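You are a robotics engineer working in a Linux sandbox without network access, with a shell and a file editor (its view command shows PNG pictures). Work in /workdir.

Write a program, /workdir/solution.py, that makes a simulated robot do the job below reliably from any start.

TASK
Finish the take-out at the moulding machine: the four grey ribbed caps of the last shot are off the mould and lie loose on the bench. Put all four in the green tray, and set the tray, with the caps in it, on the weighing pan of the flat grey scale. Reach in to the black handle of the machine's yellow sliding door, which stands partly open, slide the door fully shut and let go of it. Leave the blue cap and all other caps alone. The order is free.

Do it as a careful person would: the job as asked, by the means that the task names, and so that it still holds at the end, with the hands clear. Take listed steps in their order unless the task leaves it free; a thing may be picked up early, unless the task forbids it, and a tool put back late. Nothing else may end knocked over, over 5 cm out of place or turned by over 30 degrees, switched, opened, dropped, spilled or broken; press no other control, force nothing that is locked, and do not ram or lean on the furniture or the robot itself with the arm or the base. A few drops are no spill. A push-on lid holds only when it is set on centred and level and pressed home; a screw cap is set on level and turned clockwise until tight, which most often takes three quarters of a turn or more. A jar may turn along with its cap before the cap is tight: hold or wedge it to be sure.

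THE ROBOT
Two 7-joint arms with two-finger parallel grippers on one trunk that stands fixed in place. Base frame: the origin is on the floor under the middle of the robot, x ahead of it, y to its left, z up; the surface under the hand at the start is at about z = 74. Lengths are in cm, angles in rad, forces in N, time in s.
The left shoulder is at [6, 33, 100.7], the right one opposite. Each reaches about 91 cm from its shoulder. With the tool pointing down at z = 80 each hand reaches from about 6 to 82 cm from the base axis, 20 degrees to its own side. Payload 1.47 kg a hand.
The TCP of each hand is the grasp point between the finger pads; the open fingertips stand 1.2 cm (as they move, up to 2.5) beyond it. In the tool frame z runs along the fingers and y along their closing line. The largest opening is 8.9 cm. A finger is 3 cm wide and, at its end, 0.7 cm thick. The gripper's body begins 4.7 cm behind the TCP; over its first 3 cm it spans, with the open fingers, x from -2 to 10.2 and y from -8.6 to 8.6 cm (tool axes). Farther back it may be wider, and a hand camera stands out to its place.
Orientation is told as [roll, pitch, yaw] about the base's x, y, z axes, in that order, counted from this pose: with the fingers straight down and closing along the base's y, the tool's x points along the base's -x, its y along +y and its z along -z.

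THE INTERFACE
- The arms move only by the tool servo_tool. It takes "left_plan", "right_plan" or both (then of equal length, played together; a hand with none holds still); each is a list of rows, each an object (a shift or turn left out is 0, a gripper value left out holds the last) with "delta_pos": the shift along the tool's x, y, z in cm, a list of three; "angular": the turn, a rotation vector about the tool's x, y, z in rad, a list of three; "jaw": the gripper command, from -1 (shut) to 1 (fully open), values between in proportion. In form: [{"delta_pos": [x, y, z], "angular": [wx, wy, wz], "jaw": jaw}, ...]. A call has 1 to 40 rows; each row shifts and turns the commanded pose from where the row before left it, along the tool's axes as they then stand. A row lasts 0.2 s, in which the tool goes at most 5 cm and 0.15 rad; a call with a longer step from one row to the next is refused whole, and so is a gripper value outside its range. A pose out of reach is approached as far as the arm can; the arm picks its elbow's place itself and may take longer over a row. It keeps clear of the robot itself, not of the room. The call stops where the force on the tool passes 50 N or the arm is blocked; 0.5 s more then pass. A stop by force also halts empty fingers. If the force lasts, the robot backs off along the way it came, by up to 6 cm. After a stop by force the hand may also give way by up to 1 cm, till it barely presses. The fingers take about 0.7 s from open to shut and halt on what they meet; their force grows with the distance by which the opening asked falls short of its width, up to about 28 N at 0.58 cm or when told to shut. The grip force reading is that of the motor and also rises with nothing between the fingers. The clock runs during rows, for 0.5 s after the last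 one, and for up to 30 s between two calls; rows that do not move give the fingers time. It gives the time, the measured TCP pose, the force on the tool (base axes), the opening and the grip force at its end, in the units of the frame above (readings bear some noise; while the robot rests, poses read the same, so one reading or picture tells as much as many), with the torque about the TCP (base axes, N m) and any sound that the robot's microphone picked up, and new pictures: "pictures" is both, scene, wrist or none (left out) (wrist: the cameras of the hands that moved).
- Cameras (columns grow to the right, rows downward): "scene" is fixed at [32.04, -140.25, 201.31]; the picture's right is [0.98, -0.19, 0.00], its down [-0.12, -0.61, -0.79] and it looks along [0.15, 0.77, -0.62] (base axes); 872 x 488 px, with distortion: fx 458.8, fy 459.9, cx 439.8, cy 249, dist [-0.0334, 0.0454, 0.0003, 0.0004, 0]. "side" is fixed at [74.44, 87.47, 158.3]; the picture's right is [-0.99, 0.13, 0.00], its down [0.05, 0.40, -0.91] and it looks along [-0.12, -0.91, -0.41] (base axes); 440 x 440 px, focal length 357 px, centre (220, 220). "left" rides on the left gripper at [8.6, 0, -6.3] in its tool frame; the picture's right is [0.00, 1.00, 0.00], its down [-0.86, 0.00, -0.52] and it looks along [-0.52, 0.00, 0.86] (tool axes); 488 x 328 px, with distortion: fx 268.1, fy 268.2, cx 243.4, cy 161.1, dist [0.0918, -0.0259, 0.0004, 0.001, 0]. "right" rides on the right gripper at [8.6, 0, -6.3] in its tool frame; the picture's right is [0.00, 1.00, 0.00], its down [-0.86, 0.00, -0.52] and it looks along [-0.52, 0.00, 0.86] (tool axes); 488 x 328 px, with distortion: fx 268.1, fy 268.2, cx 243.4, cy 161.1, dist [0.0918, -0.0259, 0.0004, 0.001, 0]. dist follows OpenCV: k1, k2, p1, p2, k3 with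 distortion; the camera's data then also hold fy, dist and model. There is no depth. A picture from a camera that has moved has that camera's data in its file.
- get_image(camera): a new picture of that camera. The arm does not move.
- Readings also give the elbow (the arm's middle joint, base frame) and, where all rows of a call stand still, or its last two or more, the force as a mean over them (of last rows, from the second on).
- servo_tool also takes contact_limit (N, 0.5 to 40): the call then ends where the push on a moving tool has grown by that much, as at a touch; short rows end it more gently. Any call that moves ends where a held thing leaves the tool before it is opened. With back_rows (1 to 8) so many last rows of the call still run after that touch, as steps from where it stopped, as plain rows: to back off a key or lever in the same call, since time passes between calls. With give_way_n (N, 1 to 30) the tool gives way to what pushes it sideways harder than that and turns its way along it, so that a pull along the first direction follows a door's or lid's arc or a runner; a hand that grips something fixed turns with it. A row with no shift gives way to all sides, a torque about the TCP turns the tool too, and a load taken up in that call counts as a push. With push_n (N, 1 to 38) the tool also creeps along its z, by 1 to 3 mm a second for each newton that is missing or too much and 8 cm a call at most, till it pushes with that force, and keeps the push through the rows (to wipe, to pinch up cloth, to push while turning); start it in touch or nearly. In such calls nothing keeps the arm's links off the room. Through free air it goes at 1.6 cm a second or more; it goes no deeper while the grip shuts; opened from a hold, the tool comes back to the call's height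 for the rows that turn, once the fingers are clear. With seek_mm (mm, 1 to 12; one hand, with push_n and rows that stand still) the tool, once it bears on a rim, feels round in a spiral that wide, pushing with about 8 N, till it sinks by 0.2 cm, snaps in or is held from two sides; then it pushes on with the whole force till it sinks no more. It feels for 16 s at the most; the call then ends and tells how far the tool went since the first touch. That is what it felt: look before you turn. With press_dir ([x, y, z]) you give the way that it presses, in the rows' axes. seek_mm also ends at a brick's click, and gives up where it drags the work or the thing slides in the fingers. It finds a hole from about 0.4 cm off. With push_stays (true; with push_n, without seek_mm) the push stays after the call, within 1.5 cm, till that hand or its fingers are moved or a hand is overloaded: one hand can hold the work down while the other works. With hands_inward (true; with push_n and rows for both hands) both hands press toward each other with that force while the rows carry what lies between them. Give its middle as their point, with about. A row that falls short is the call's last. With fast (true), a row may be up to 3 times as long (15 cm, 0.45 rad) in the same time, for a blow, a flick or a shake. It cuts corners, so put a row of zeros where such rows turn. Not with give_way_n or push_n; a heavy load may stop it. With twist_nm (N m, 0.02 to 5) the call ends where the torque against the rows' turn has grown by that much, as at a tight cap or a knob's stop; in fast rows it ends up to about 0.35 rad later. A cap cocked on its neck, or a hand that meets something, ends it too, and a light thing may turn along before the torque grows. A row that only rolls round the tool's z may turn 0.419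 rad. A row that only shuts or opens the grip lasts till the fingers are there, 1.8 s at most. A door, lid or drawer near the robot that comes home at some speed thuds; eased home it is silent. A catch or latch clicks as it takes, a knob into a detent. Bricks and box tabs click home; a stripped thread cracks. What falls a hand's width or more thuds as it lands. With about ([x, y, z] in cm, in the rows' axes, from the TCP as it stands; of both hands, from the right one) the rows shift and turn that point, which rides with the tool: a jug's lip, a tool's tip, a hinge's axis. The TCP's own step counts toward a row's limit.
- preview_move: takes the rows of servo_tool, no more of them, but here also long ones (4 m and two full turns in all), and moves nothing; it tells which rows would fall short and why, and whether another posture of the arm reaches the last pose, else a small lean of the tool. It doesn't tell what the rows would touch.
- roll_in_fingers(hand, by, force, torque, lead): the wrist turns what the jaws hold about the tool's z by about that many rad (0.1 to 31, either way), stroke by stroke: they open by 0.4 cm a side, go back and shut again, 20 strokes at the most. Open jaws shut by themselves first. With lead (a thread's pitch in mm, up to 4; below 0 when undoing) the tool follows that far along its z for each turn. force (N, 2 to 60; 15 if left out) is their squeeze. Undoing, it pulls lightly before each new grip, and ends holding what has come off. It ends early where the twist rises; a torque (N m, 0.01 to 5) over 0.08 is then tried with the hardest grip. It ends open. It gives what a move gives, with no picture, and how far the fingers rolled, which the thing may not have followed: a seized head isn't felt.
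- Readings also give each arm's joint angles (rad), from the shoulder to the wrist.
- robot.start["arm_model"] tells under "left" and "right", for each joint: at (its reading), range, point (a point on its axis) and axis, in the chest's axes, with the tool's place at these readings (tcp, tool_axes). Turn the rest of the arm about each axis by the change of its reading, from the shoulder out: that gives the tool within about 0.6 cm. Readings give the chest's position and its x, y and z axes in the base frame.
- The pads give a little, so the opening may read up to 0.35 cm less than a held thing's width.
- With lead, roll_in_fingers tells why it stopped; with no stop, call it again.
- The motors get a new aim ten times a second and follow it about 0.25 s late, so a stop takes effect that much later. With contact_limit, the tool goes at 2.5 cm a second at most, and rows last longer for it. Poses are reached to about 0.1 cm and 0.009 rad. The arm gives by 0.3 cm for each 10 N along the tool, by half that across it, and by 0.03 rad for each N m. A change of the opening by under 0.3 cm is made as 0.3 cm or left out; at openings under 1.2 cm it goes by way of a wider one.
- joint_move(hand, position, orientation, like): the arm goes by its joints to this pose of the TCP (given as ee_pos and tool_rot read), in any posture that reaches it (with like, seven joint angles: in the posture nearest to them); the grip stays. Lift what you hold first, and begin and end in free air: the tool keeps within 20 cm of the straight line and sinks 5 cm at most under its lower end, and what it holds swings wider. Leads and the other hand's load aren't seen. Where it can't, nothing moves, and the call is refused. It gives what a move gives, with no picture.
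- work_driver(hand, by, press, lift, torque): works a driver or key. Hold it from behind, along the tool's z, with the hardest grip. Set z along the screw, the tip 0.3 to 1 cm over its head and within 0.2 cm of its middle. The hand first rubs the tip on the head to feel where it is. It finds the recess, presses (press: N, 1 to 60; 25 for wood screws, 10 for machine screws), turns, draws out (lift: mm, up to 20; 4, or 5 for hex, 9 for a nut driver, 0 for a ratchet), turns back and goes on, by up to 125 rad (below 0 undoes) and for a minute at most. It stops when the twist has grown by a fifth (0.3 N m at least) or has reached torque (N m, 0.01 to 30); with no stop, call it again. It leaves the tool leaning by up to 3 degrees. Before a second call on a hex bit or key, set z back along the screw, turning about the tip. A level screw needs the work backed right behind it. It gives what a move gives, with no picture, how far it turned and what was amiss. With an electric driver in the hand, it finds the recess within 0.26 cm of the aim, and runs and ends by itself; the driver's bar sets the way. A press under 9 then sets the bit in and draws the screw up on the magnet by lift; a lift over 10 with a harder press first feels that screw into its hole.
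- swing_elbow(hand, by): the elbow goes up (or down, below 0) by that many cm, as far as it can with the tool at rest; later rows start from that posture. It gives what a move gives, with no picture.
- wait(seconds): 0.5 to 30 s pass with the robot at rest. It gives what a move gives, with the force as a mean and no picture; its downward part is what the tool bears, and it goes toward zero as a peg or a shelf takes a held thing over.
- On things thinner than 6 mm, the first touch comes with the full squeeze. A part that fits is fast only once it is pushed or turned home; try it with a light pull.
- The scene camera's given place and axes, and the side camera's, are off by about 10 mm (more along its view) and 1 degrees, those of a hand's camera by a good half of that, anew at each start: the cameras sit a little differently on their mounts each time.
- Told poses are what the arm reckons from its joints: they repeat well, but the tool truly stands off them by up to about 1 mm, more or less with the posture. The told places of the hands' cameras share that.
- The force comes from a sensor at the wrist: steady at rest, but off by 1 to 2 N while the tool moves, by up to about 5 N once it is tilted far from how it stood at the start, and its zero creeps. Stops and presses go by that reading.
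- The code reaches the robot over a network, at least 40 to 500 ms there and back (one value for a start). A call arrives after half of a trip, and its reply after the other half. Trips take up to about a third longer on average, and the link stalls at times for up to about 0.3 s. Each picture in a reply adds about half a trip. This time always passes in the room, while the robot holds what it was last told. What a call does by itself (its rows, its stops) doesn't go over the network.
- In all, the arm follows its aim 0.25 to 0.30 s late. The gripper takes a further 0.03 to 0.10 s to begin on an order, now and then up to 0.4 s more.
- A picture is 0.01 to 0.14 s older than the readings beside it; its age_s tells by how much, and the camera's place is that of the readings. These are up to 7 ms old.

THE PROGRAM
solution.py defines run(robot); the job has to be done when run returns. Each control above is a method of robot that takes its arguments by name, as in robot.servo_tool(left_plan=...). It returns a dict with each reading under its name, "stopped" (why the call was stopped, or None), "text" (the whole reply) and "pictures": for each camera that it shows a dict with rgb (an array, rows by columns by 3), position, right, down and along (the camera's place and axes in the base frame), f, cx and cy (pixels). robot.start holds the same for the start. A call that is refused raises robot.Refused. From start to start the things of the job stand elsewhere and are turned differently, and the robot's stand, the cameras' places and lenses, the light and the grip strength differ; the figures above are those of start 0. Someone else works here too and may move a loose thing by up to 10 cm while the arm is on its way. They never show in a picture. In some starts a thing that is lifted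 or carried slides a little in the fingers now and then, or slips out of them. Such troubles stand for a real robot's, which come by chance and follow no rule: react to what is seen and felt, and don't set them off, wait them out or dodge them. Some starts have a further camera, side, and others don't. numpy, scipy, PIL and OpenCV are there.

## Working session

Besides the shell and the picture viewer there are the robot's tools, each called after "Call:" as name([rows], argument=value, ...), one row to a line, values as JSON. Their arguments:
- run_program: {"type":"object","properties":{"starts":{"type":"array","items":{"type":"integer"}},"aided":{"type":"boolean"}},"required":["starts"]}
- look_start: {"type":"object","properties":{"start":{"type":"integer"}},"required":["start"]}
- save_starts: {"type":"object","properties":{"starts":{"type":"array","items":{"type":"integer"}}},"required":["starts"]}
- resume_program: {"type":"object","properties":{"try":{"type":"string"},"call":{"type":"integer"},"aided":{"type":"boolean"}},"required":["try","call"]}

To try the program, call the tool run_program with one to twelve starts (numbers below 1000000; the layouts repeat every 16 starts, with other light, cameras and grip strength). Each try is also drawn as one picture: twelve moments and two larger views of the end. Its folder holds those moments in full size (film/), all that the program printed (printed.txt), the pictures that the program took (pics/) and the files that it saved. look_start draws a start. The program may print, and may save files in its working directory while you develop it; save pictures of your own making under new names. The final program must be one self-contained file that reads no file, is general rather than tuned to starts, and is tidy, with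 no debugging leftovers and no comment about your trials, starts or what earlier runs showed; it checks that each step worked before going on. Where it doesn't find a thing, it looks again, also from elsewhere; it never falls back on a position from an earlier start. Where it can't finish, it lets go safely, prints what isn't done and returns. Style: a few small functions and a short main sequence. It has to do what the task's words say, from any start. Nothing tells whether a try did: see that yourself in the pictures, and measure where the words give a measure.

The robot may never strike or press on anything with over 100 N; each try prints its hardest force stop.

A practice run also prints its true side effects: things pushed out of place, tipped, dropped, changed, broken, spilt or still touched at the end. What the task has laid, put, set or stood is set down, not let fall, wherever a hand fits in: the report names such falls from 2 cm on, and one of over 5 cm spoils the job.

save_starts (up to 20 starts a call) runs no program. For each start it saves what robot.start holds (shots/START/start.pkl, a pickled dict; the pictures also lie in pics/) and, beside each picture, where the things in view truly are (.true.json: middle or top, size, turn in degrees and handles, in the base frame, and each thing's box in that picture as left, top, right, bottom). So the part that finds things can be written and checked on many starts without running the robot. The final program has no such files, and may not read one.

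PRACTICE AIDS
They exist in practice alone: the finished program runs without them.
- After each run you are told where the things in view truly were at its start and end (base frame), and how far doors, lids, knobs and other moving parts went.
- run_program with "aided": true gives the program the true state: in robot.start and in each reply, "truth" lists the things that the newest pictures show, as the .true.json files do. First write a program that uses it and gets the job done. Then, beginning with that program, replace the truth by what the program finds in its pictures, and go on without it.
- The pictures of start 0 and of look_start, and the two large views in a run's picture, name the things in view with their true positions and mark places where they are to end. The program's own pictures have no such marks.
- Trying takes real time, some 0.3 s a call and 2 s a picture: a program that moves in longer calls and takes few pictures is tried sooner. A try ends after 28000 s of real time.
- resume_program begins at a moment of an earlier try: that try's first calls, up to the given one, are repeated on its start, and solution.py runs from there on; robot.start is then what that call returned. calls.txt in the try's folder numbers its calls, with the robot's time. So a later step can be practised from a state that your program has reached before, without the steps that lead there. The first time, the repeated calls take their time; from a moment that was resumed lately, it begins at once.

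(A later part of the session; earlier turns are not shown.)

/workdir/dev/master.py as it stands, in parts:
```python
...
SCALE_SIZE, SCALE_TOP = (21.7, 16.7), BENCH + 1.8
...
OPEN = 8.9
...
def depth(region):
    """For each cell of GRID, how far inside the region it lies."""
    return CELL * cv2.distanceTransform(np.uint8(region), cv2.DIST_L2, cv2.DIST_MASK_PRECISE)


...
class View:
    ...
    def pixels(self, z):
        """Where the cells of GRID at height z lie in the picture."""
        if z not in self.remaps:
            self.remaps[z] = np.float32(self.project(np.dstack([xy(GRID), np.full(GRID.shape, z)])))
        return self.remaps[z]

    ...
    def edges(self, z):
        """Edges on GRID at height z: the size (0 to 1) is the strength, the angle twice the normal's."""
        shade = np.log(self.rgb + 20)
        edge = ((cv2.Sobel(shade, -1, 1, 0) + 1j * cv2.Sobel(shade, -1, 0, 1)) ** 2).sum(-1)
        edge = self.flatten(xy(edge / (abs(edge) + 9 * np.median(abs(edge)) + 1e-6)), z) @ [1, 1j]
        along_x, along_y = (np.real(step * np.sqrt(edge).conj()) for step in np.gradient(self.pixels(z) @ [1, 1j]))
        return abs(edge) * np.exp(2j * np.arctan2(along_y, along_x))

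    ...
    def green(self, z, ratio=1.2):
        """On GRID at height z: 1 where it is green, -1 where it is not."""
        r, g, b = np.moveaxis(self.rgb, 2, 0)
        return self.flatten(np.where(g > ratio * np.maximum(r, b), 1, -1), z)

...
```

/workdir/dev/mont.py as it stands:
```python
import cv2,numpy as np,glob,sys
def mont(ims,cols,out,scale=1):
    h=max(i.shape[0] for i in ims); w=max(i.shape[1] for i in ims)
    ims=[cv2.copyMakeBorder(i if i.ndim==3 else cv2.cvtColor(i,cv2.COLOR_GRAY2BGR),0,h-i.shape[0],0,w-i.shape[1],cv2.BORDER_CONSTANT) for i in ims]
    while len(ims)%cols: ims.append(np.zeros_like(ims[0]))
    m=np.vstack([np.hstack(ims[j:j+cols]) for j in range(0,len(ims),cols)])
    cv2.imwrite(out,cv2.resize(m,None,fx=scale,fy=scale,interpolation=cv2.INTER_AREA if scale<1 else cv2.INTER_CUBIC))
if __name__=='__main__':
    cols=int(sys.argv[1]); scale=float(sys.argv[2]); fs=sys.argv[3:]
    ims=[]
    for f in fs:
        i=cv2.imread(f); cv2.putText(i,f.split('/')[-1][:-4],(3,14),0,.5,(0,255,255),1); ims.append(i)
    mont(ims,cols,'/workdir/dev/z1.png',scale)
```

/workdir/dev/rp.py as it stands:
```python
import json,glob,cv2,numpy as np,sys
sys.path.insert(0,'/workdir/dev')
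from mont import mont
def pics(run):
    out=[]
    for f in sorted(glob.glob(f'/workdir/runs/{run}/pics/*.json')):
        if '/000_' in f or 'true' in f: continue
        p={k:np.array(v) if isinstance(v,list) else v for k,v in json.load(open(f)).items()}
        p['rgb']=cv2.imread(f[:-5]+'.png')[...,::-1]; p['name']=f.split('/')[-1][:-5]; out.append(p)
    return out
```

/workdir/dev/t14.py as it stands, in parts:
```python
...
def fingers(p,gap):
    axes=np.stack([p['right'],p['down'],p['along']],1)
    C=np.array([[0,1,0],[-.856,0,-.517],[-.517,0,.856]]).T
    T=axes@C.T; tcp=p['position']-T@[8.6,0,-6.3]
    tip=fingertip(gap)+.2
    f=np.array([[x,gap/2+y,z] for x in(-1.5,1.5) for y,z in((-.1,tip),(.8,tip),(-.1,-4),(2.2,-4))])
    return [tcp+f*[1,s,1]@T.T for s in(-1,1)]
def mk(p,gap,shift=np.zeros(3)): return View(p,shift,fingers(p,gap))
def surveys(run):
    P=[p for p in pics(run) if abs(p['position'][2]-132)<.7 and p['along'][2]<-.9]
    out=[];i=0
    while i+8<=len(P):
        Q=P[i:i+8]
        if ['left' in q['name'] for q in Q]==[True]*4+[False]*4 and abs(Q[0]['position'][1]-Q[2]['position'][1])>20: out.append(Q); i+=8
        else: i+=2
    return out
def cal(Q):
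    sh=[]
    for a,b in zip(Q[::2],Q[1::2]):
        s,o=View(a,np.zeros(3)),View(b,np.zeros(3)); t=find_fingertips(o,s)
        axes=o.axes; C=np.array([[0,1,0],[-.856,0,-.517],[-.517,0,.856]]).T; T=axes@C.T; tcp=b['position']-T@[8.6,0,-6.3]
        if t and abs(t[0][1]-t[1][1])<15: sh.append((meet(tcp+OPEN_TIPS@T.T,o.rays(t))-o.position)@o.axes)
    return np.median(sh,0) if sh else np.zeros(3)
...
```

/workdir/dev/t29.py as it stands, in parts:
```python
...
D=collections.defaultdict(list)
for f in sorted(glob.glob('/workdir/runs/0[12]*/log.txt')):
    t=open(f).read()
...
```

```bash
cd /workdir/dev && cat > t30.py <<'E'
from t14 import *
master.LOG=lambda *a: None
ims=[]
for run in ('021_start609','021_start608','021_start604','021_start603'):
    Q=surveys(run)[0]; sh={'left':cal(Q[:4]),'right':cal(Q[4:])}
    p=[p for p in pics(run) if abs(p['position'][2]-114)<.5 and p['along'][2]<-.95][-1]
    v=mk(p,OPEN,sh[p['name'].split('_')[1]])
    hidden=depth(~binary_fill_holes(v.green(SCALE_TOP)>0))<.7
    im=p['rgb'][...,::-1].copy()
    e=abs(v.edges(SCALE_TOP))
    px=np.int32(v.pixels(SCALE_TOP)[hidden]); ok=(px[:,0]>=0)&(px[:,0]<488)&(px[:,1]>=0)&(px[:,1]<328); im[px[ok,1],px[ok,0]]=(255,0,255)
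    px=np.int32(v.pixels(SCALE_TOP)[(e>.5)&~hidden]); ok=(px[:,0]>=0)&(px[:,0]<488)&(px[:,1]>=0)&(px[:,1]<328); im[px[ok,1],px[ok,0]]=(0,255,255)
    ims.append(np.vstack([cv2.resize(x[110:220,150:340],None,fx=2.4,fy=2.4) for x in (p['rgb'][...,::-1],im)]))
cv2.imwrite('z1.png',np.hstack(ims))
E
python3 t30.py
```

```text
(no output)
```

View /workdir/dev/z1.png

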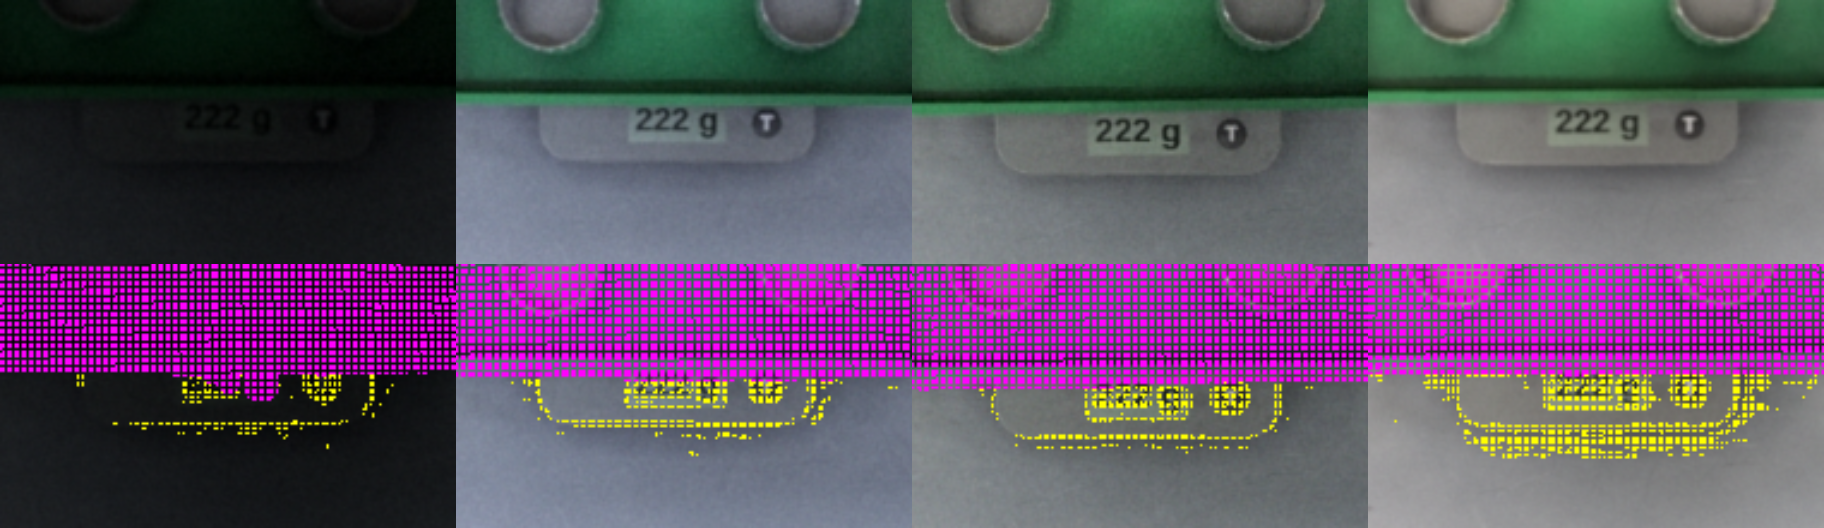

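```bash
cd /workdir/dev && cat > t31.py <<'E'
import glob,cv2,numpy as np,json
out=[]
for d in sorted(glob.glob('/workdir/runs/0[12]*')):
    m={'left':[],'right':[]}
    for f in sorted(glob.glob(d+'/pics/*.json')):
        if '/000_' in f or 'true' in f: continue
        j=json.load(open(f))
        if j['along'][2]<-.9 and abs(j['position'][2]-132)<1 and abs(j['position'][1])<25:
            n=f[:-5].split('_')[-1]
            if len(m[n])<2: m[n].append(np.median(cv2.imread(f[:-5]+'.png')[60:220,100:390]))
    if m['left'] and m['right']: out.append((min(np.mean(m['left']),np.mean(m['right'])),np.mean(m['left']),np.mean(m['right']),d.split('/')[-1]))
out.sort()
print([(n[9:],int(a),int(b)) for _,a,b,n in out[:8]],'...',[(n[9:],int(a),int(b)) for _,a,b,n in out[-4:]],len(out))
from rp import *
P=pics('021_start609')
sel=[P[k] for k in np.linspace(0,len(P)-1,12).astype(int)]
ims=[cv2.putText(cv2.resize(p['rgb'][...,::-1],None,fx=.66,fy=.66),p['name'],(2,12),0,.45,(0,255,255),1) for p in sel]
cv2.imwrite('z1.png',np.vstack([np.hstack(ims[:6]),np.hstack(ims[6:])]))
E
python3 t31.py
```

```text
[('609', 24, 117), ('5', 93, 104), ('104', 96, 123), ('123', 100, 110), ('601', 172, 104), ('11', 107, 129), ('105', 107, 144), ('111', 108, 149)] ... [('307', 141, 146), ('502', 145, 142), ('607', 144, 148), ('502', 146, 144)] 64
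```

View /workdir/dev/z1.png

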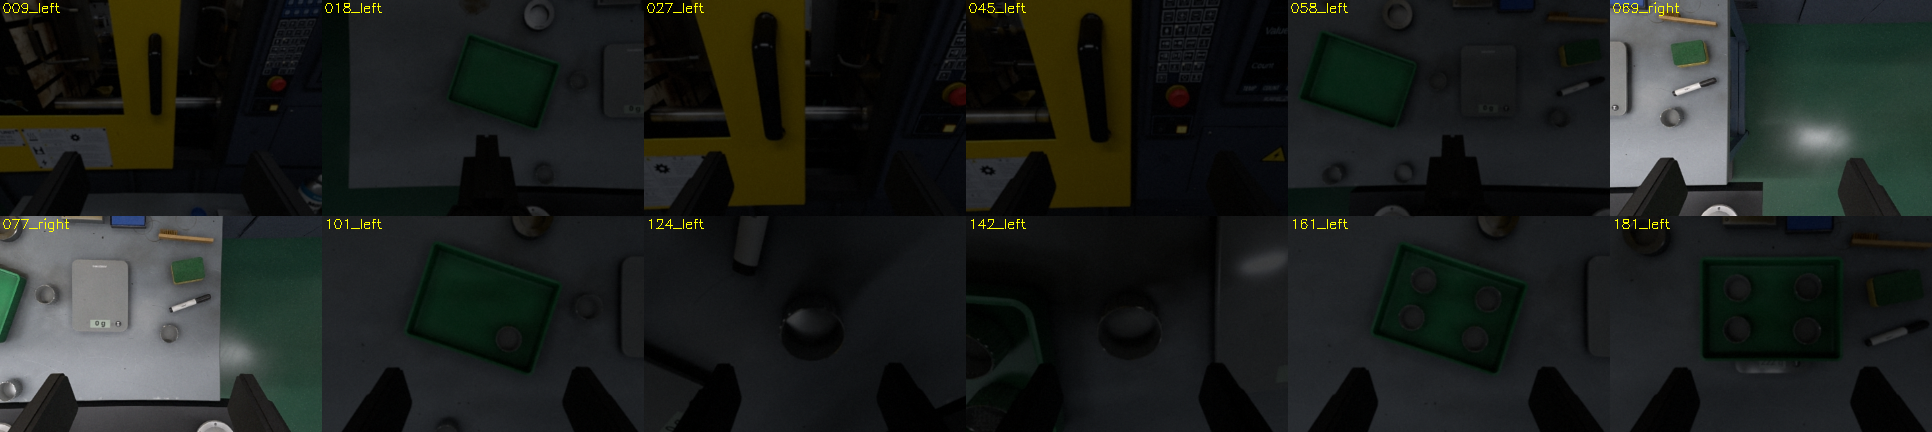

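Call:
save_starts(starts=[700,701,702,703,704,705,706,707,708,709,710,711,712,713,714,715,716,717,718,719])

```text
shots/700: start.pkl, pics/000_scene.true.json, pics/000_right.true.json, pics/000_left.true.json, pics/000_side.true.json
shots/701: start.pkl, pics/000_scene.true.json, pics/000_right.true.json, pics/000_left.true.json, pics/000_side.true.json
shots/702: start.pkl, pics/000_scene.true.json, pics/000_right.true.json, pics/000_left.true.json, pics/000_side.true.json
shots/703: start.pkl, pics/000_scene.true.json, pics/000_right.true.json, pics/000_left.true.json, pics/000_side.true.json
shots/704: start.pkl, pics/000_scene.true.json, pics/000_right.true.json, pics/000_left.true.json, pics/000_side.true.json
shots/705: start.pkl, pics/000_scene.true.json, pics/000_right.true.json, pics/000_left.true.json, pics/000_side.true.json
shots/706: start.pkl, pics/000_scene.true.json, pics/000_right.true.json, pics/000_left.true.json, pics/000_side.true.json
shots/707: start.pkl, pics/000_scene.true.json, pics/000_right.true.json, pics/000_left.true.json, pics/000_side.true.json
shots/708: start.pkl, pics/000_scene.true.json, pics/000_right.true.json, pics/000_left.true.json, pics/000_side.true.json
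shots/709: start.pkl, pics/000_scene.true.json, pics/000_right.true.json, pics/000_left.true.json, pics/000_side.true.json
shots/710: start.pkl, pics/000_scene.true.json, pics/000_right.true.json, pics/000_left.true.json, pics/000_side.true.json
shots/711: start.pkl, pics/000_scene.true.json, pics/000_right.true.json, pics/000_left.true.json, pics/000_side.true.json
shots/712: start.pkl, pics/000_scene.true.json, pics/000_right.true.json, pics/000_left.true.json, pics/000_side.true.json
shots/713: start.pkl, pics/000_scene.true.json, pics/000_right.true.json, pics/000_left.true.json, pics/000_side.true.json
shots/714: start.pkl, pics/000_scene.true.json, pics/000_right.true.json, pics/000_left.true.json, pics/000_side.true.json
shots/715: start.pkl, pics/000_scene.true.json, pics/000_right.true.json, pics/000_left.true.json, pics/000_side.true.json
shots/716: start.pkl, pics/000_scene.true.json, pics/000_right.true.json, pics/000_left.true.json, pics/000_side.true.json
shots/717: start.pkl, pics/000_scene.true.json, pics/000_right.true.json, pics/000_left.true.json, pics/000_side.true.json
shots/718: start.pkl, pics/000_scene.true.json, pics/000_right.true.json, pics/000_left.true.json, pics/000_side.true.json
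shots/719: start.pkl, pics/000_scene.true.json, pics/000_right.true.json, pics/000_left.true.json, pics/000_side.true.json
```

```bash
cd /workdir/dev && cat > t32.py <<'E'
import glob,cv2,numpy as np
rows=[]
seen=set()
for f in sorted(glob.glob('/workdir/shots/*/pics/000_*.png')+glob.glob('/workdir/runs/*/pics/000_*.png')):
    cam=f[:-4].split('_')[-1]
    if cam not in('left','right'): continue
    s=f.split('/')[3].split('start')[-1]
    if (s,cam) in seen: continue
    seen.add((s,cam))
    im=np.float32(cv2.imread(f)); g=im.mean(-1)
    pale=im[(im.max(-1)<1.6*im.min(-1))&(g>np.median(g))]
    cast=np.median(pale/pale.mean(-1,keepdims=True),0) if len(pale) else np.zeros(3)
    lap=abs(g-cv2.GaussianBlur(g,(0,0),1.))
    rows.append((s,cam,np.median(g),np.percentile(g,95),(im.min(-1)>248).mean(),np.median(lap)/np.median(g)*100,np.percentile(lap,99.5)/np.percentile(g,95)*100,abs(cast-1).max(),f))
print(len(rows))
for k,name in ((2,'median'),(3,'p95'),(4,'clip'),(5,'noise'),(6,'sharp'),(7,'cast')):
    r=sorted(rows,key=lambda x:x[k])
    print(name,' '.join(f'{x[0]}{x[1][0]}:{x[k]:.2f}' for x in r[:5]),'| mid',f'{r[len(r)//2][k]:.2f}','|',' '.join(f'{x[0]}{x[1][0]}:{x[k]:.2f}' for x in r[-5:]))
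pick=[]
for k,ends in ((3,(0,1,2,-1,-2)),(4,(-1,-2)),(5,(-1,-2)),(6,(0,1)),(7,(-1,))):
    r=sorted(rows,key=lambda x:x[k]); pick+=[r[e] for e in ends]
ims=[cv2.putText(cv2.resize(cv2.imread(x[-1]),None,fx=.66,fy=.66,interpolation=cv2.INTER_AREA),x[0]+x[1],(2,14),0,.55,(0,255,255),2) for x in pick]
cv2.imwrite('z1.png',np.vstack([np.hstack(ims[:6]),np.hstack(ims[6:])]))
E
python3 t32.py
```

```text
208
median 609l:24.33 24r:41.33 5r:45.00 712r:50.00 207r:51.00 | mid 92.33 | 102l:147.67 17l:154.00 30008l:157.00 119r:158.67 601l:161.33
p95 609l:34.67 24r:110.00 5r:117.00 2006l:126.33 719r:129.00 | mid 159.33 | 711l:198.00 15r:204.33 30008l:205.00 119r:209.00 601l:213.67
clip 0l:0.00 0r:0.00 2l:0.00 2r:0.00 18l:0.00 | mid 0.00 | 16r:0.00 601l:0.00 604r:0.00 208r:0.01 119r:0.01
noise 30008l:0.34 11l:0.36 209l:0.37 305l:0.39 400010r:0.40 | mid 0.89 | 30008r:2.12 9r:2.20 104r:2.22 609l:2.25 713r:2.50
sharp 400010l:5.18 402l:5.39 20l:6.04 106l:6.07 711r:6.34 | mid 11.90 | 999999r:20.07 307l:20.15 400011r:20.43 703l:20.63 716r:20.98
cast 1004l:0.00 6l:0.00 307l:0.00 603l:0.00 708l:0.01 | mid 0.05 | 11l:0.11 18r:0.11 608r:0.11 204r:0.12 999998l:0.17
```

View /workdir/dev/z1.png

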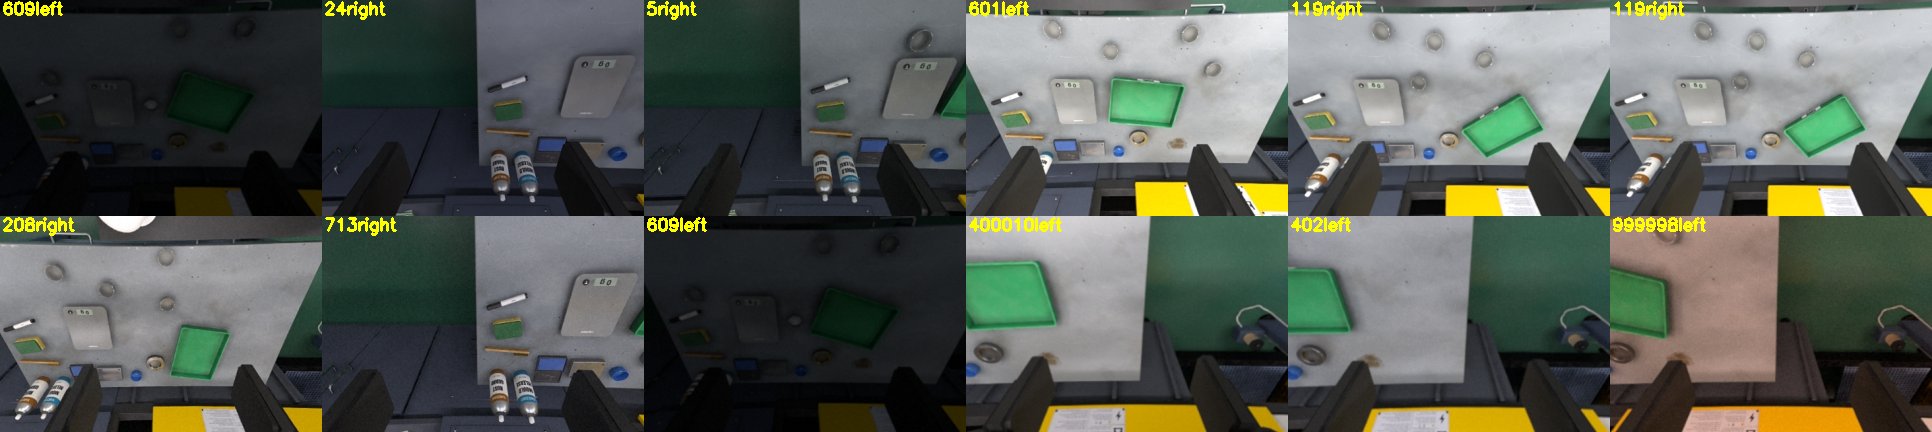

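```bash
cd /workdir && wc -l dev/master.py && sed -n 1,420p dev/master.py
```

```text
840 dev/master.py
"""Shut the machine's door, put the four grey caps in the green tray and set the tray on the scale.

All things are found with the hand cameras. Lengths are in cm. A place on the bench is a complex
number x + iy; a hand pose is [x, y, z, yaw, lean], with lean as the turn about the closing line.
"""
from collections import namedtuple
from itertools import islice, product

import cv2
import numpy as np
from scipy.ndimage import binary_fill_holes, map_coordinates, maximum_filter
from scipy.spatial import cKDTree
from scipy.spatial.transform import Rotation

LOG = (lambda f: lambda *a: print(*a, file=f, flush=True))(open("log.txt", "w"))
PI = np.pi
BENCH = 74.0
CAP_COUNT, CAP_RADIUS, CAP_HEIGHT = 4, 2.9, 2.6
TRAY_SIZE, TRAY_HEIGHT, TRAY_FLOOR = (29.0, 21.0), 3.5, 0.3
SCALE_SIZE, SCALE_TOP = (21.7, 16.7), BENCH + 1.8
PAN, DISPLAY, TARE_KEY = 1.8, -8.6, -8.6 - 5.5j  # in the scale's axes
TRAY_ON_PAN = 3.6  # the tray's middle in the scale's axes: over the pan and clear of the tare key
TRAY_LIFT = 4.5
OPEN = 8.9
OPEN_TIPS = np.array([[1.37, -4.8, 1.25], [1.37, 4.8, 1.25]])  # the edges that the hand camera sees
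LOOK_DOWN = 0.545  # the lean at which the hand camera looks straight down
CELL = 0.2
GRID = np.arange(12, 90, CELL)[:, None] + 1j * np.arange(-88, 88, CELL)

Thing = namedtuple("Thing", "middle heading level")  # heading has length 1; level is the height of its foot


class Setback(Exception):
    """A step did not go as planned."""


# ---------------------------------------------------------------- geometry

def xy(places):
    return np.stack([np.real(places), np.imag(places)], -1)


def tool_axes(yaw, lean):
    return Rotation.from_euler("yz", [lean, yaw]).as_matrix() @ np.diag([-1.0, 1.0, -1.0])


def raised(pose, by):
    return pose + [0, 0, by, 0, 0]


def fingertip(gap):
    """How far the fingertips stand beyond the TCP."""
    return np.interp(gap, [3.0, 5.8, 7.5, OPEN], [2.55, 2.23, 1.8, 1.3])


def circle(radius, middle=0):
    """Points and outward normals, one per millimetre."""
    normals = np.exp(2j * PI * np.arange(0, 1, 0.1 / (2 * PI * radius)))
    return middle + radius * normals, normals


def rectangle(size, middle=0, corner=0.0):
    """Points and outward normals, one per millimetre, without the rounded corners."""
    sides = [(normal * (out / 2 + 1j * np.arange(corner - span / 2, span / 2 - corner, 0.1)), normal)
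             for normal, (out, span) in zip((1, 1j, -1, -1j), (size, size[::-1]) * 2)]
    return middle + np.hstack([p for p, _ in sides]), np.hstack([np.full(len(p), n) for p, n in sides])


def within(thing, size, places, margin=0.0):
    local = (places - thing.middle) / thing.heading
    return (abs(local.real) < size[0] / 2 - margin) & (abs(local.imag) < size[1] / 2 - margin)


def depth(region):
    """For each cell of GRID, how far inside the region it lies."""
    return CELL * cv2.distanceTransform(np.uint8(region), cv2.DIST_L2, cv2.DIST_MASK_PRECISE)


def peaks(scores, least):
    """The places on GRID where the scores peak, the highest first and a cap's width apart."""
    tops = (scores > least) & (scores == maximum_filter(scores, 15))
    places = []
    for place in GRID[tops][np.argsort(-scores[tops])]:
        if all(abs(place - other) > 4.6 for other in places):
            places.append(place)
    LOG("  peaks", *[f"{c:.1f}:{scores[GRID == c][0]:.2f}" for c in places])
    return places


# ---------------------------------------------------------------- seeing

def white_balanced(rgb):
    pale = rgb[(rgb.max(-1) < np.minimum(1.45 * rgb.min(-1), 250)) & (rgb.min(-1) > 40)]
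    return rgb / np.median(pale / pale.mean(-1, keepdims=True), 0) if len(pale) > 5000 else rgb


class View:
    """A hand camera's picture; shift is the error of the camera's told place, in its own axes."""

    def __init__(self, picture, shift, fingers=()):
        self.rgb = white_balanced(cv2.GaussianBlur(np.float32(picture["rgb"]), (0, 0), 0.8))
        self.axes = np.stack([picture["right"], picture["down"], picture["along"]], 1)
        self.position = picture["position"] + self.axes @ shift
        self.lens = np.array([[picture["f"], 0, picture["cx"]],
                              [0, picture.get("fy", picture["f"]), picture["cy"]], [0, 0, 1.0]])
        self.dist = np.float64(picture.get("dist", np.zeros(5)))
        self.free = np.ones(self.rgb.shape[:2], np.float32)
        for corners in fingers:
            cv2.fillConvexPoly(self.free, cv2.convexHull(np.int32(self.project(corners))), 0)
        self.remaps = {}

    def project(self, points):
        local = (points - self.position) @ self.axes
        flat = local[..., :2] / np.maximum(local[..., 2:], 1e-3)
        r2 = np.minimum((flat ** 2).sum(-1, keepdims=True), 1.5)
        return flat * (1 + self.dist[0] * r2 + self.dist[1] * r2 ** 2) * np.diag(self.lens)[:2] + self.lens[:2, 2]

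    def rays(self, pixels):
        flat = cv2.undistortPoints(np.float64(pixels).reshape(-1, 1, 2), self.lens, self.dist)[:, 0]
        rays = np.c_[flat, np.ones(len(flat))] @ self.axes.T
        return rays / np.linalg.norm(rays, axis=1, keepdims=True)

    def pixels(self, z):
        """Where the cells of GRID at height z lie in the picture."""
        if z not in self.remaps:
            self.remaps[z] = np.float32(self.project(np.dstack([xy(GRID), np.full(GRID.shape, z)])))
        return self.remaps[z]

    def frames(self, z, radius):
        """The cells of GRID at height z that lie in the picture with all that is within the radius."""
        inside = ((self.pixels(z) > 0) & (self.pixels(z) < self.free.shape[::-1])).all(-1)
        return depth(inside) > radius

    def flatten(self, image, z):
        """The image laid on GRID at height z; zero where the camera sees nothing of it."""
        image = np.float32(image) * (self.free if image.ndim == 2 else self.free[..., None])
        image = cv2.GaussianBlur(image, (0, 0), 0.35 * CELL * self.lens[0, 0] / (self.position[2] - z))
        return cv2.remap(image, self.pixels(z), None, cv2.INTER_LINEAR)

    def edges(self, z):
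        """Edges on GRID at height z: the size (0 to 1) is the strength, the angle twice the normal's."""
        shade = np.log(self.rgb + 20)
        edge = ((cv2.Sobel(shade, -1, 1, 0) + 1j * cv2.Sobel(shade, -1, 0, 1)) ** 2).sum(-1)
        edge = self.flatten(xy(edge / (abs(edge) + 9 * np.median(abs(edge)) + 1e-6)), z) @ [1, 1j]
        along_x, along_y = (np.real(step * np.sqrt(edge).conj()) for step in np.gradient(self.pixels(z) @ [1, 1j]))
        return abs(edge) * np.exp(2j * np.arctan2(along_y, along_x))

    def lines(self, z):
        """On GRID at height z: the share of fine lines, which leaves out soft shadows."""
        sharpness = abs(cv2.Laplacian(cv2.GaussianBlur(np.log(self.rgb.mean(-1) + 20), (0, 0), 0.8), -1))
        return self.flatten(sharpness > 7 * np.median(sharpness), z)

    def green(self, z, ratio=1.2):
        """On GRID at height z: 1 where it is green, -1 where it is not."""
        r, g, b = np.moveaxis(self.rgb, 2, 0)
        return self.flatten(np.where(g > ratio * np.maximum(r, b), 1, -1), z)

    def grey(self, z):
        """On GRID at height z: -1 where it is green, blue or dark, 1 elsewhere."""
        r, g, b = np.moveaxis(self.rgb, 2, 0)
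        return self.flatten(np.where((np.maximum(g, b) < 1.35 * r) & (g > 0.4 * np.median(g)), 1, -1), z)


def stitch(views, layer, z):
    """One layer of several views, each place taken mostly from the nearest camera that sees it."""
    weights = [(v.flatten(v.free, z) > 0.99) / (1 + abs(GRID - complex(*v.position[:2])) / 30) ** 16 for v in views]
    return sum(w * layer(v, z) for v, w in zip(views, weights)) / (sum(weights) + 1e-30)


def match(field, points, weights):
    """For each cell, the field's mean agreement with weighted points laid round it."""
    reach = int(abs(xy(points)).max() / CELL) + 1
    kernel = np.zeros((2 * reach + 1, 2 * reach + 1), complex)
    np.add.at(kernel, tuple(np.round(xy(points) / CELL).astype(int).T + reach), weights / len(points))
    return sum(cv2.filter2D(np.float32(part(field)), -1, np.float32(part(kernel)), borderType=cv2.BORDER_CONSTANT)
               for part in (np.real, np.imag) if part(kernel).any())


def fit(field, pattern, sweep, credit=None):
    """The best score, middle and heading of pattern(heading), for turns up to sweep degrees.

    The credit is what a point scores at a place where the field is hidden.
    """
    left, top, width, height = cv2.boundingRect(np.uint8(field != 0))
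    window = np.s_[top:top + height + 1, left:left + width + 1]

    def best_at(degrees):
        points, weights = pattern(np.exp(1j * np.radians(degrees)))
        scores = match(field[window], points, weights)
        if credit is not None:
            scores += match(credit[window], points, abs(weights))
        return scores.max(), degrees, GRID[window].flat[scores.argmax()]

    rough = max(map(best_at, range(0, sweep, 4)))[1]
    score, degrees, middle = max(map(best_at, rough + np.arange(-3, 3.1, 0.5)), key=lambda result: result[0])
    return score, middle, np.exp(1j * np.radians(degrees))


def tray_pattern(heading):
    """Green just inside the rim, and none just outside."""
    points, normals = rectangle(TRAY_SIZE, corner=0.6)
    offsets = np.array([[-2.2], [-1.5], [-0.9], [-0.5], [-0.1], [0.3], [0.7], [1.1], [1.7], [2.4]])
    return ((points + offsets * normals) * heading).ravel(), np.repeat(-np.sign(offsets), len(points))


def scale_pattern(heading):
    """The edges of the body, the display and the tare key."""
    parts = [rectangle(SCALE_SIZE, corner=1.8)] + [rectangle((2.4, 6.0), DISPLAY), circle(0.9, TARE_KEY)] * 2
    points, normals = np.hstack(parts) * heading
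    return points, normals ** 2


def fit_tray(views, level):
    score, middle, heading = fit(stitch(views, View.green, level + TRAY_HEIGHT), tray_pattern, 180)
    LOG("  tray", round(float(score), 2), np.round(middle, 1), np.angle(heading, True).round(1), level)
    return score, Thing(middle, heading, level)


def find_tray(views):
    """The tray, on the bench or on the scale."""
    score, tray = max((fit_tray(views, level) for level in (BENCH, SCALE_TOP)), key=lambda result: result[0])
    if score < 0.35:
        raise Setback("the tray is not in sight")
    return tray


def tray_misfit(view, tray):
    """The share of the tray's outline in view along which the green does not end where it should."""
    points, normals = rectangle(TRAY_SIZE, corner=2.5)
    places = tray.middle + (points + np.array([[-2.4], [-1.4], [-0.4], [2.2]]) * normals) * tray.heading
    cells = (places - GRID[0, 0]) / CELL
    green = map_coordinates(view.green(tray.level + TRAY_HEIGHT), [cells.real, cells.imag], order=1)
    wrong = (green[:3].max(0) < -0.5) | (green[3] > 0.5)
    LOG("  misfit", wrong.sum(), (abs(green) > 0.5).any(0).sum())
    return wrong.sum() / ((abs(green) > 0.5).any(0).sum() + 1)


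def find_scale(views):
    """The scale, which the tray may partly hide, or None if too little of it shows."""
    hidden = depth(~binary_fill_holes(stitch(views, View.green, SCALE_TOP) > 0)) < 0.7
    score, middle, heading = fit(stitch(views, View.edges, SCALE_TOP) * ~hidden, scale_pattern, 360, 0.3 * hidden)
    LOG("  scale", round(float(score), 2), np.round(middle, 1), np.angle(heading, True).round(1))
    return Thing(middle, heading, BENCH) if score > 0.45 else None


def ring_scores(edges, radius):
    """How well each quarter of a ring fits round each cell."""
    points, normals = circle(radius)
    quarter = np.round(np.angle(normals) / (PI / 2)) % 4
    return np.array([match(edges, points[quarter == k], normals[quarter == k] ** 2) for k in range(4)])


def find_caps(views, level, least):
    """Grey caps that stand at this level, the clearest first: a rim, a foot, and no wider ring."""
    scores, wide = [], []
    for view in views:
        rim = view.edges(level + CAP_HEIGHT)
        quarters = 0.6 * ring_scores(rim, 2.7) + 0.4 * ring_scores(view.edges(level), 2.6)
        grey = cv2.blur(view.grey(level + CAP_HEIGHT), (15, 15)) > -0.2
        scores.append((quarters.mean(0) + quarters.min(0)) / 2 * grey * view.frames(level + CAP_HEIGHT, 4.6))
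        wide.append(ring_scores(rim, 4.6).mean(0))
    return peaks(np.max(scores, 0) - 2 * np.maximum(maximum_filter(np.max(wide, 0), 25) - 0.48, 0), least)


def find_caps_in(tray, view):
    """The caps in the tray: as many as it takes to cover the gaps in its green."""
    gaps = (view.green(tray.level + CAP_HEIGHT, 1.1) < 0) & within(tray, TRAY_SIZE, GRID, 0.6)
    caps = []
    while depth(gaps).max() > 0.9:
        LOG("  gap", depth(gaps).max().round(1))
        caps.append(GRID.flat[depth(gaps).argmax()])
        gaps &= abs(GRID - caps[-1]) > CAP_RADIUS + 0.4
    return caps


def find_strays(view, least):
    """Caps that may lean or stand on their side: patches of fine lines that are no wider than a cap."""
    z = BENCH + CAP_HEIGHT
    lines = np.uint8((view.lines(z) > 0.3) & (depth(view.grey(z) > 0) > 0.4))
    patches = cv2.morphologyEx(lines, cv2.MORPH_CLOSE, np.ones((7, 7)))
    disc = GRID[abs(GRID - GRID[50, 50]) < 4.8] - GRID[50, 50]
    return peaks(match(patches, disc, np.clip(3.4 - abs(disc), -0.4, 0.4) / 0.2), least)


def find_fingertips(opened, shut):
    """The pixels of the two open fingertips, from two views that differ only in the jaws."""
    darker = np.log((shut.rgb + 15) / (opened.rgb + 15)).max(-1) > 0.25
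    _, labels, stats, middles = cv2.connectedComponentsWithStats(
        cv2.morphologyEx(np.uint8(darker), cv2.MORPH_OPEN, np.ones((5, 5))))
    tips = []
    for side in (-1, 1):
        blobs = [k for k in range(1, len(stats)) if stats[k, 4] > 400 and (middles[k, 0] - opened.lens[0, 2]) * side > 0]
        if not blobs:
            return None
        rows, columns = np.nonzero(labels == min(blobs, key=lambda k: stats[k, 1]))
        tips.append([columns[rows < rows.min() + 5].mean(), rows.min()])
    return tips


def meet(points, rays):
    """The point nearest to all the lines that run through points along unit rays."""
    across = np.array([np.eye(len(ray)) - np.outer(ray, ray) for ray in rays])
    return np.linalg.solve(across.sum(0), np.einsum("nij,nj->i", across, points))


def handle_ray(view):
    """The ray to the grip of the handle, which is the tall dark island in the yellow door, or None."""
    r, g, b = np.moveaxis(view.rgb, 2, 0)
    yellow = (np.minimum(r, g) > 1.8 * b + 25) & (g > 0.6 * r) & (r > 0.8 * g)
    count, labels, stats, _ = cv2.connectedComponentsWithStats(np.uint8(binary_fill_holes(yellow) & ~yellow))
    bars = [k for k in range(1, count)
            if stats[k, 3] > max(50, 2 * stats[k, 2]) and np.median(r[labels == k]) < 0.5 * np.median(r[yellow])]
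    if not bars:
        return None
    rows, columns = np.nonzero(labels == max(bars, key=lambda k: stats[k, 4]))
    grip = abs((rows - rows.min()) / np.ptp(rows) - 0.68) < 0.12
    return view.rays([columns[grip].mean(), rows[grip].mean()])[0]


def find_handle(views):
    """The handle's place from the first two of the views that show it; the bar is upright."""
    sightings = list(islice(((v.position, ray) for v in views if (ray := handle_ray(v)) is not None), 2))
    if len(sightings) < 2:
        raise Setback("the door's handle is not in sight")
    origins, rays = map(np.array, zip(*sightings))
    rays = rays / np.linalg.norm(rays[:, :2], axis=1, keepdims=True)
    place = meet(origins[:, :2], rays[:, :2])
    return np.append(place, np.mean(origins[:, 2] + rays[:, 2] * np.linalg.norm(place - origins[:, :2], axis=1)))


# ---------------------------------------------------------------- moving

class Hand:
    def __init__(self, robot, name, side):
        self.robot, self.name, self.side = robot, name, side
        self.shoulder = 6 + 33j * side
        self.other, self.parked, self.holding, self.heard_click = None, False, False, False
        self.camera_shifts = []
        self.note(robot.start)

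    def note(self, reply):
        self.axes = Rotation.from_euler("xyz", reply[self.name + "_tool_rot"]).as_matrix() @ tool_axes(0, 0)
        yaw = np.arctan2(-self.axes[0, 1], self.axes[1, 1]) % (2 * PI)
        self.pose = np.array([*reply[self.name + "_ee_pos"], yaw, np.arctan2(self.axes[2, 0], -self.axes[2, 2])])
        self.gap = reply[self.name + "_gripper_width"]
        self.heard_click |= "click" in reply.get("text", "")
        LOG("      ", reply["clock"], self.name, self.pose.round(2), self.gap, reply[self.name + "_ft_force"], np.round(reply[self.name + "_joint angles"], 1), (reply.get("stopped") or "")[:110], reply.get("text", "").partition("heard")[2][:40].partition("\n")[0])
        return reply

    def twist(self, pose):
        """How far the wrist is turned from the middle of its range."""
        return pose[3] - PI - np.angle(complex(*pose[:2]) - self.shoulder)

    def strain(self, pose):
        """A cost for how awkward a low pose is; infinite if it is clearly out of reach."""
        wrist = abs(complex(*pose[:2]) + 24.7 * np.sin(pose[4]) * np.exp(1j * pose[3]) - self.shoulder)
        if not (19 < wrist < 69 and abs(self.twist(pose)) < 2.4 and 0.2 < pose[3] < 2 * PI - 0.2):
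            return np.inf
        return 0.25 * self.twist(pose) ** 2 + 3 * abs(pose[4]) + 0.3 * max(0, 22 - wrist, wrist - 64)

    def rows(self, path, step, turn):
        rows, last, axes = [], self.pose, self.axes
        for goal in path:
            count = int(max(np.linalg.norm((goal - last)[:3]) / step, np.linalg.norm((goal - last)[3:]) / turn)) + 1
            for pose in np.linspace(last, goal, count + 1)[1:]:
                next_axes = tool_axes(*pose[3:])
                rows.append({"delta_pos": ((pose - last)[:3] @ axes).tolist(),
                             "angular": Rotation.from_matrix(axes.T @ next_axes).as_rotvec().tolist()})
                last, axes = pose, next_axes
        return rows

    def can_follow(self, path):
        try:
            return "short" not in self.robot.preview_move(**{self.name + "_plan": self.rows(path, 10, 0.4)})["text"]
        except self.robot.Refused:
            return False

    def play(self, rows, **options):
        """Runs the rows up to the first stop and gives the last reply."""
        for first in range(0, len(rows), 40):
            reply = self.note(self.robot.servo_tool(**{self.name + "_plan": rows[first:first + 40]}, **options))
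            if reply["stopped"]:
                break
        return reply

    def set_out(self):
        """Only one hand at a time is away from its parking place."""
        self.other.park()
        self.parked = False

    def move(self, *path, step=4.0, turn=0.12, **options):
        stopped = self.play(self.rows(path, step, turn), **options)["stopped"]
        LOG("         err", (self.pose - path[-1]).round(2))
        if stopped:
            raise Setback(stopped)
        if np.linalg.norm((self.pose - path[-1])[:3]) > 1.5:
            raise Setback("the hand fell short of its aim")

    def swing(self, pose):
        """Goes through free air to the pose, with the elbow up."""
        azimuth = np.angle(complex(*pose[:2]) - self.shoulder)
        posture = [-self.side * azimuth, -0.3, 0, 1.8, 0, 1.2 - pose[4], self.side * self.twist(pose)]
        try:
            self.note(self.robot.joint_move(hand=self.name, position=pose[:3].tolist(),
                                            orientation=[0, pose[4], pose[3]], like=posture))
        except self.robot.Refused as refusal:
            LOG("  REFUSED", pose.round(2), refusal)
            self.play(self.rows([pose], 4.0, 0.12))
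        self.note(self.robot.wait(seconds=0.5))

    def park(self):
        if not self.parked:
            self.swing(overlook(43 + 48j * self.side, 58))
            self.parked = True

    def jaws(self, gap):
        self.play([{"jaw": 2 * gap / OPEN - 1}])

    def grip(self, least, most):
        self.jaws(0)
```

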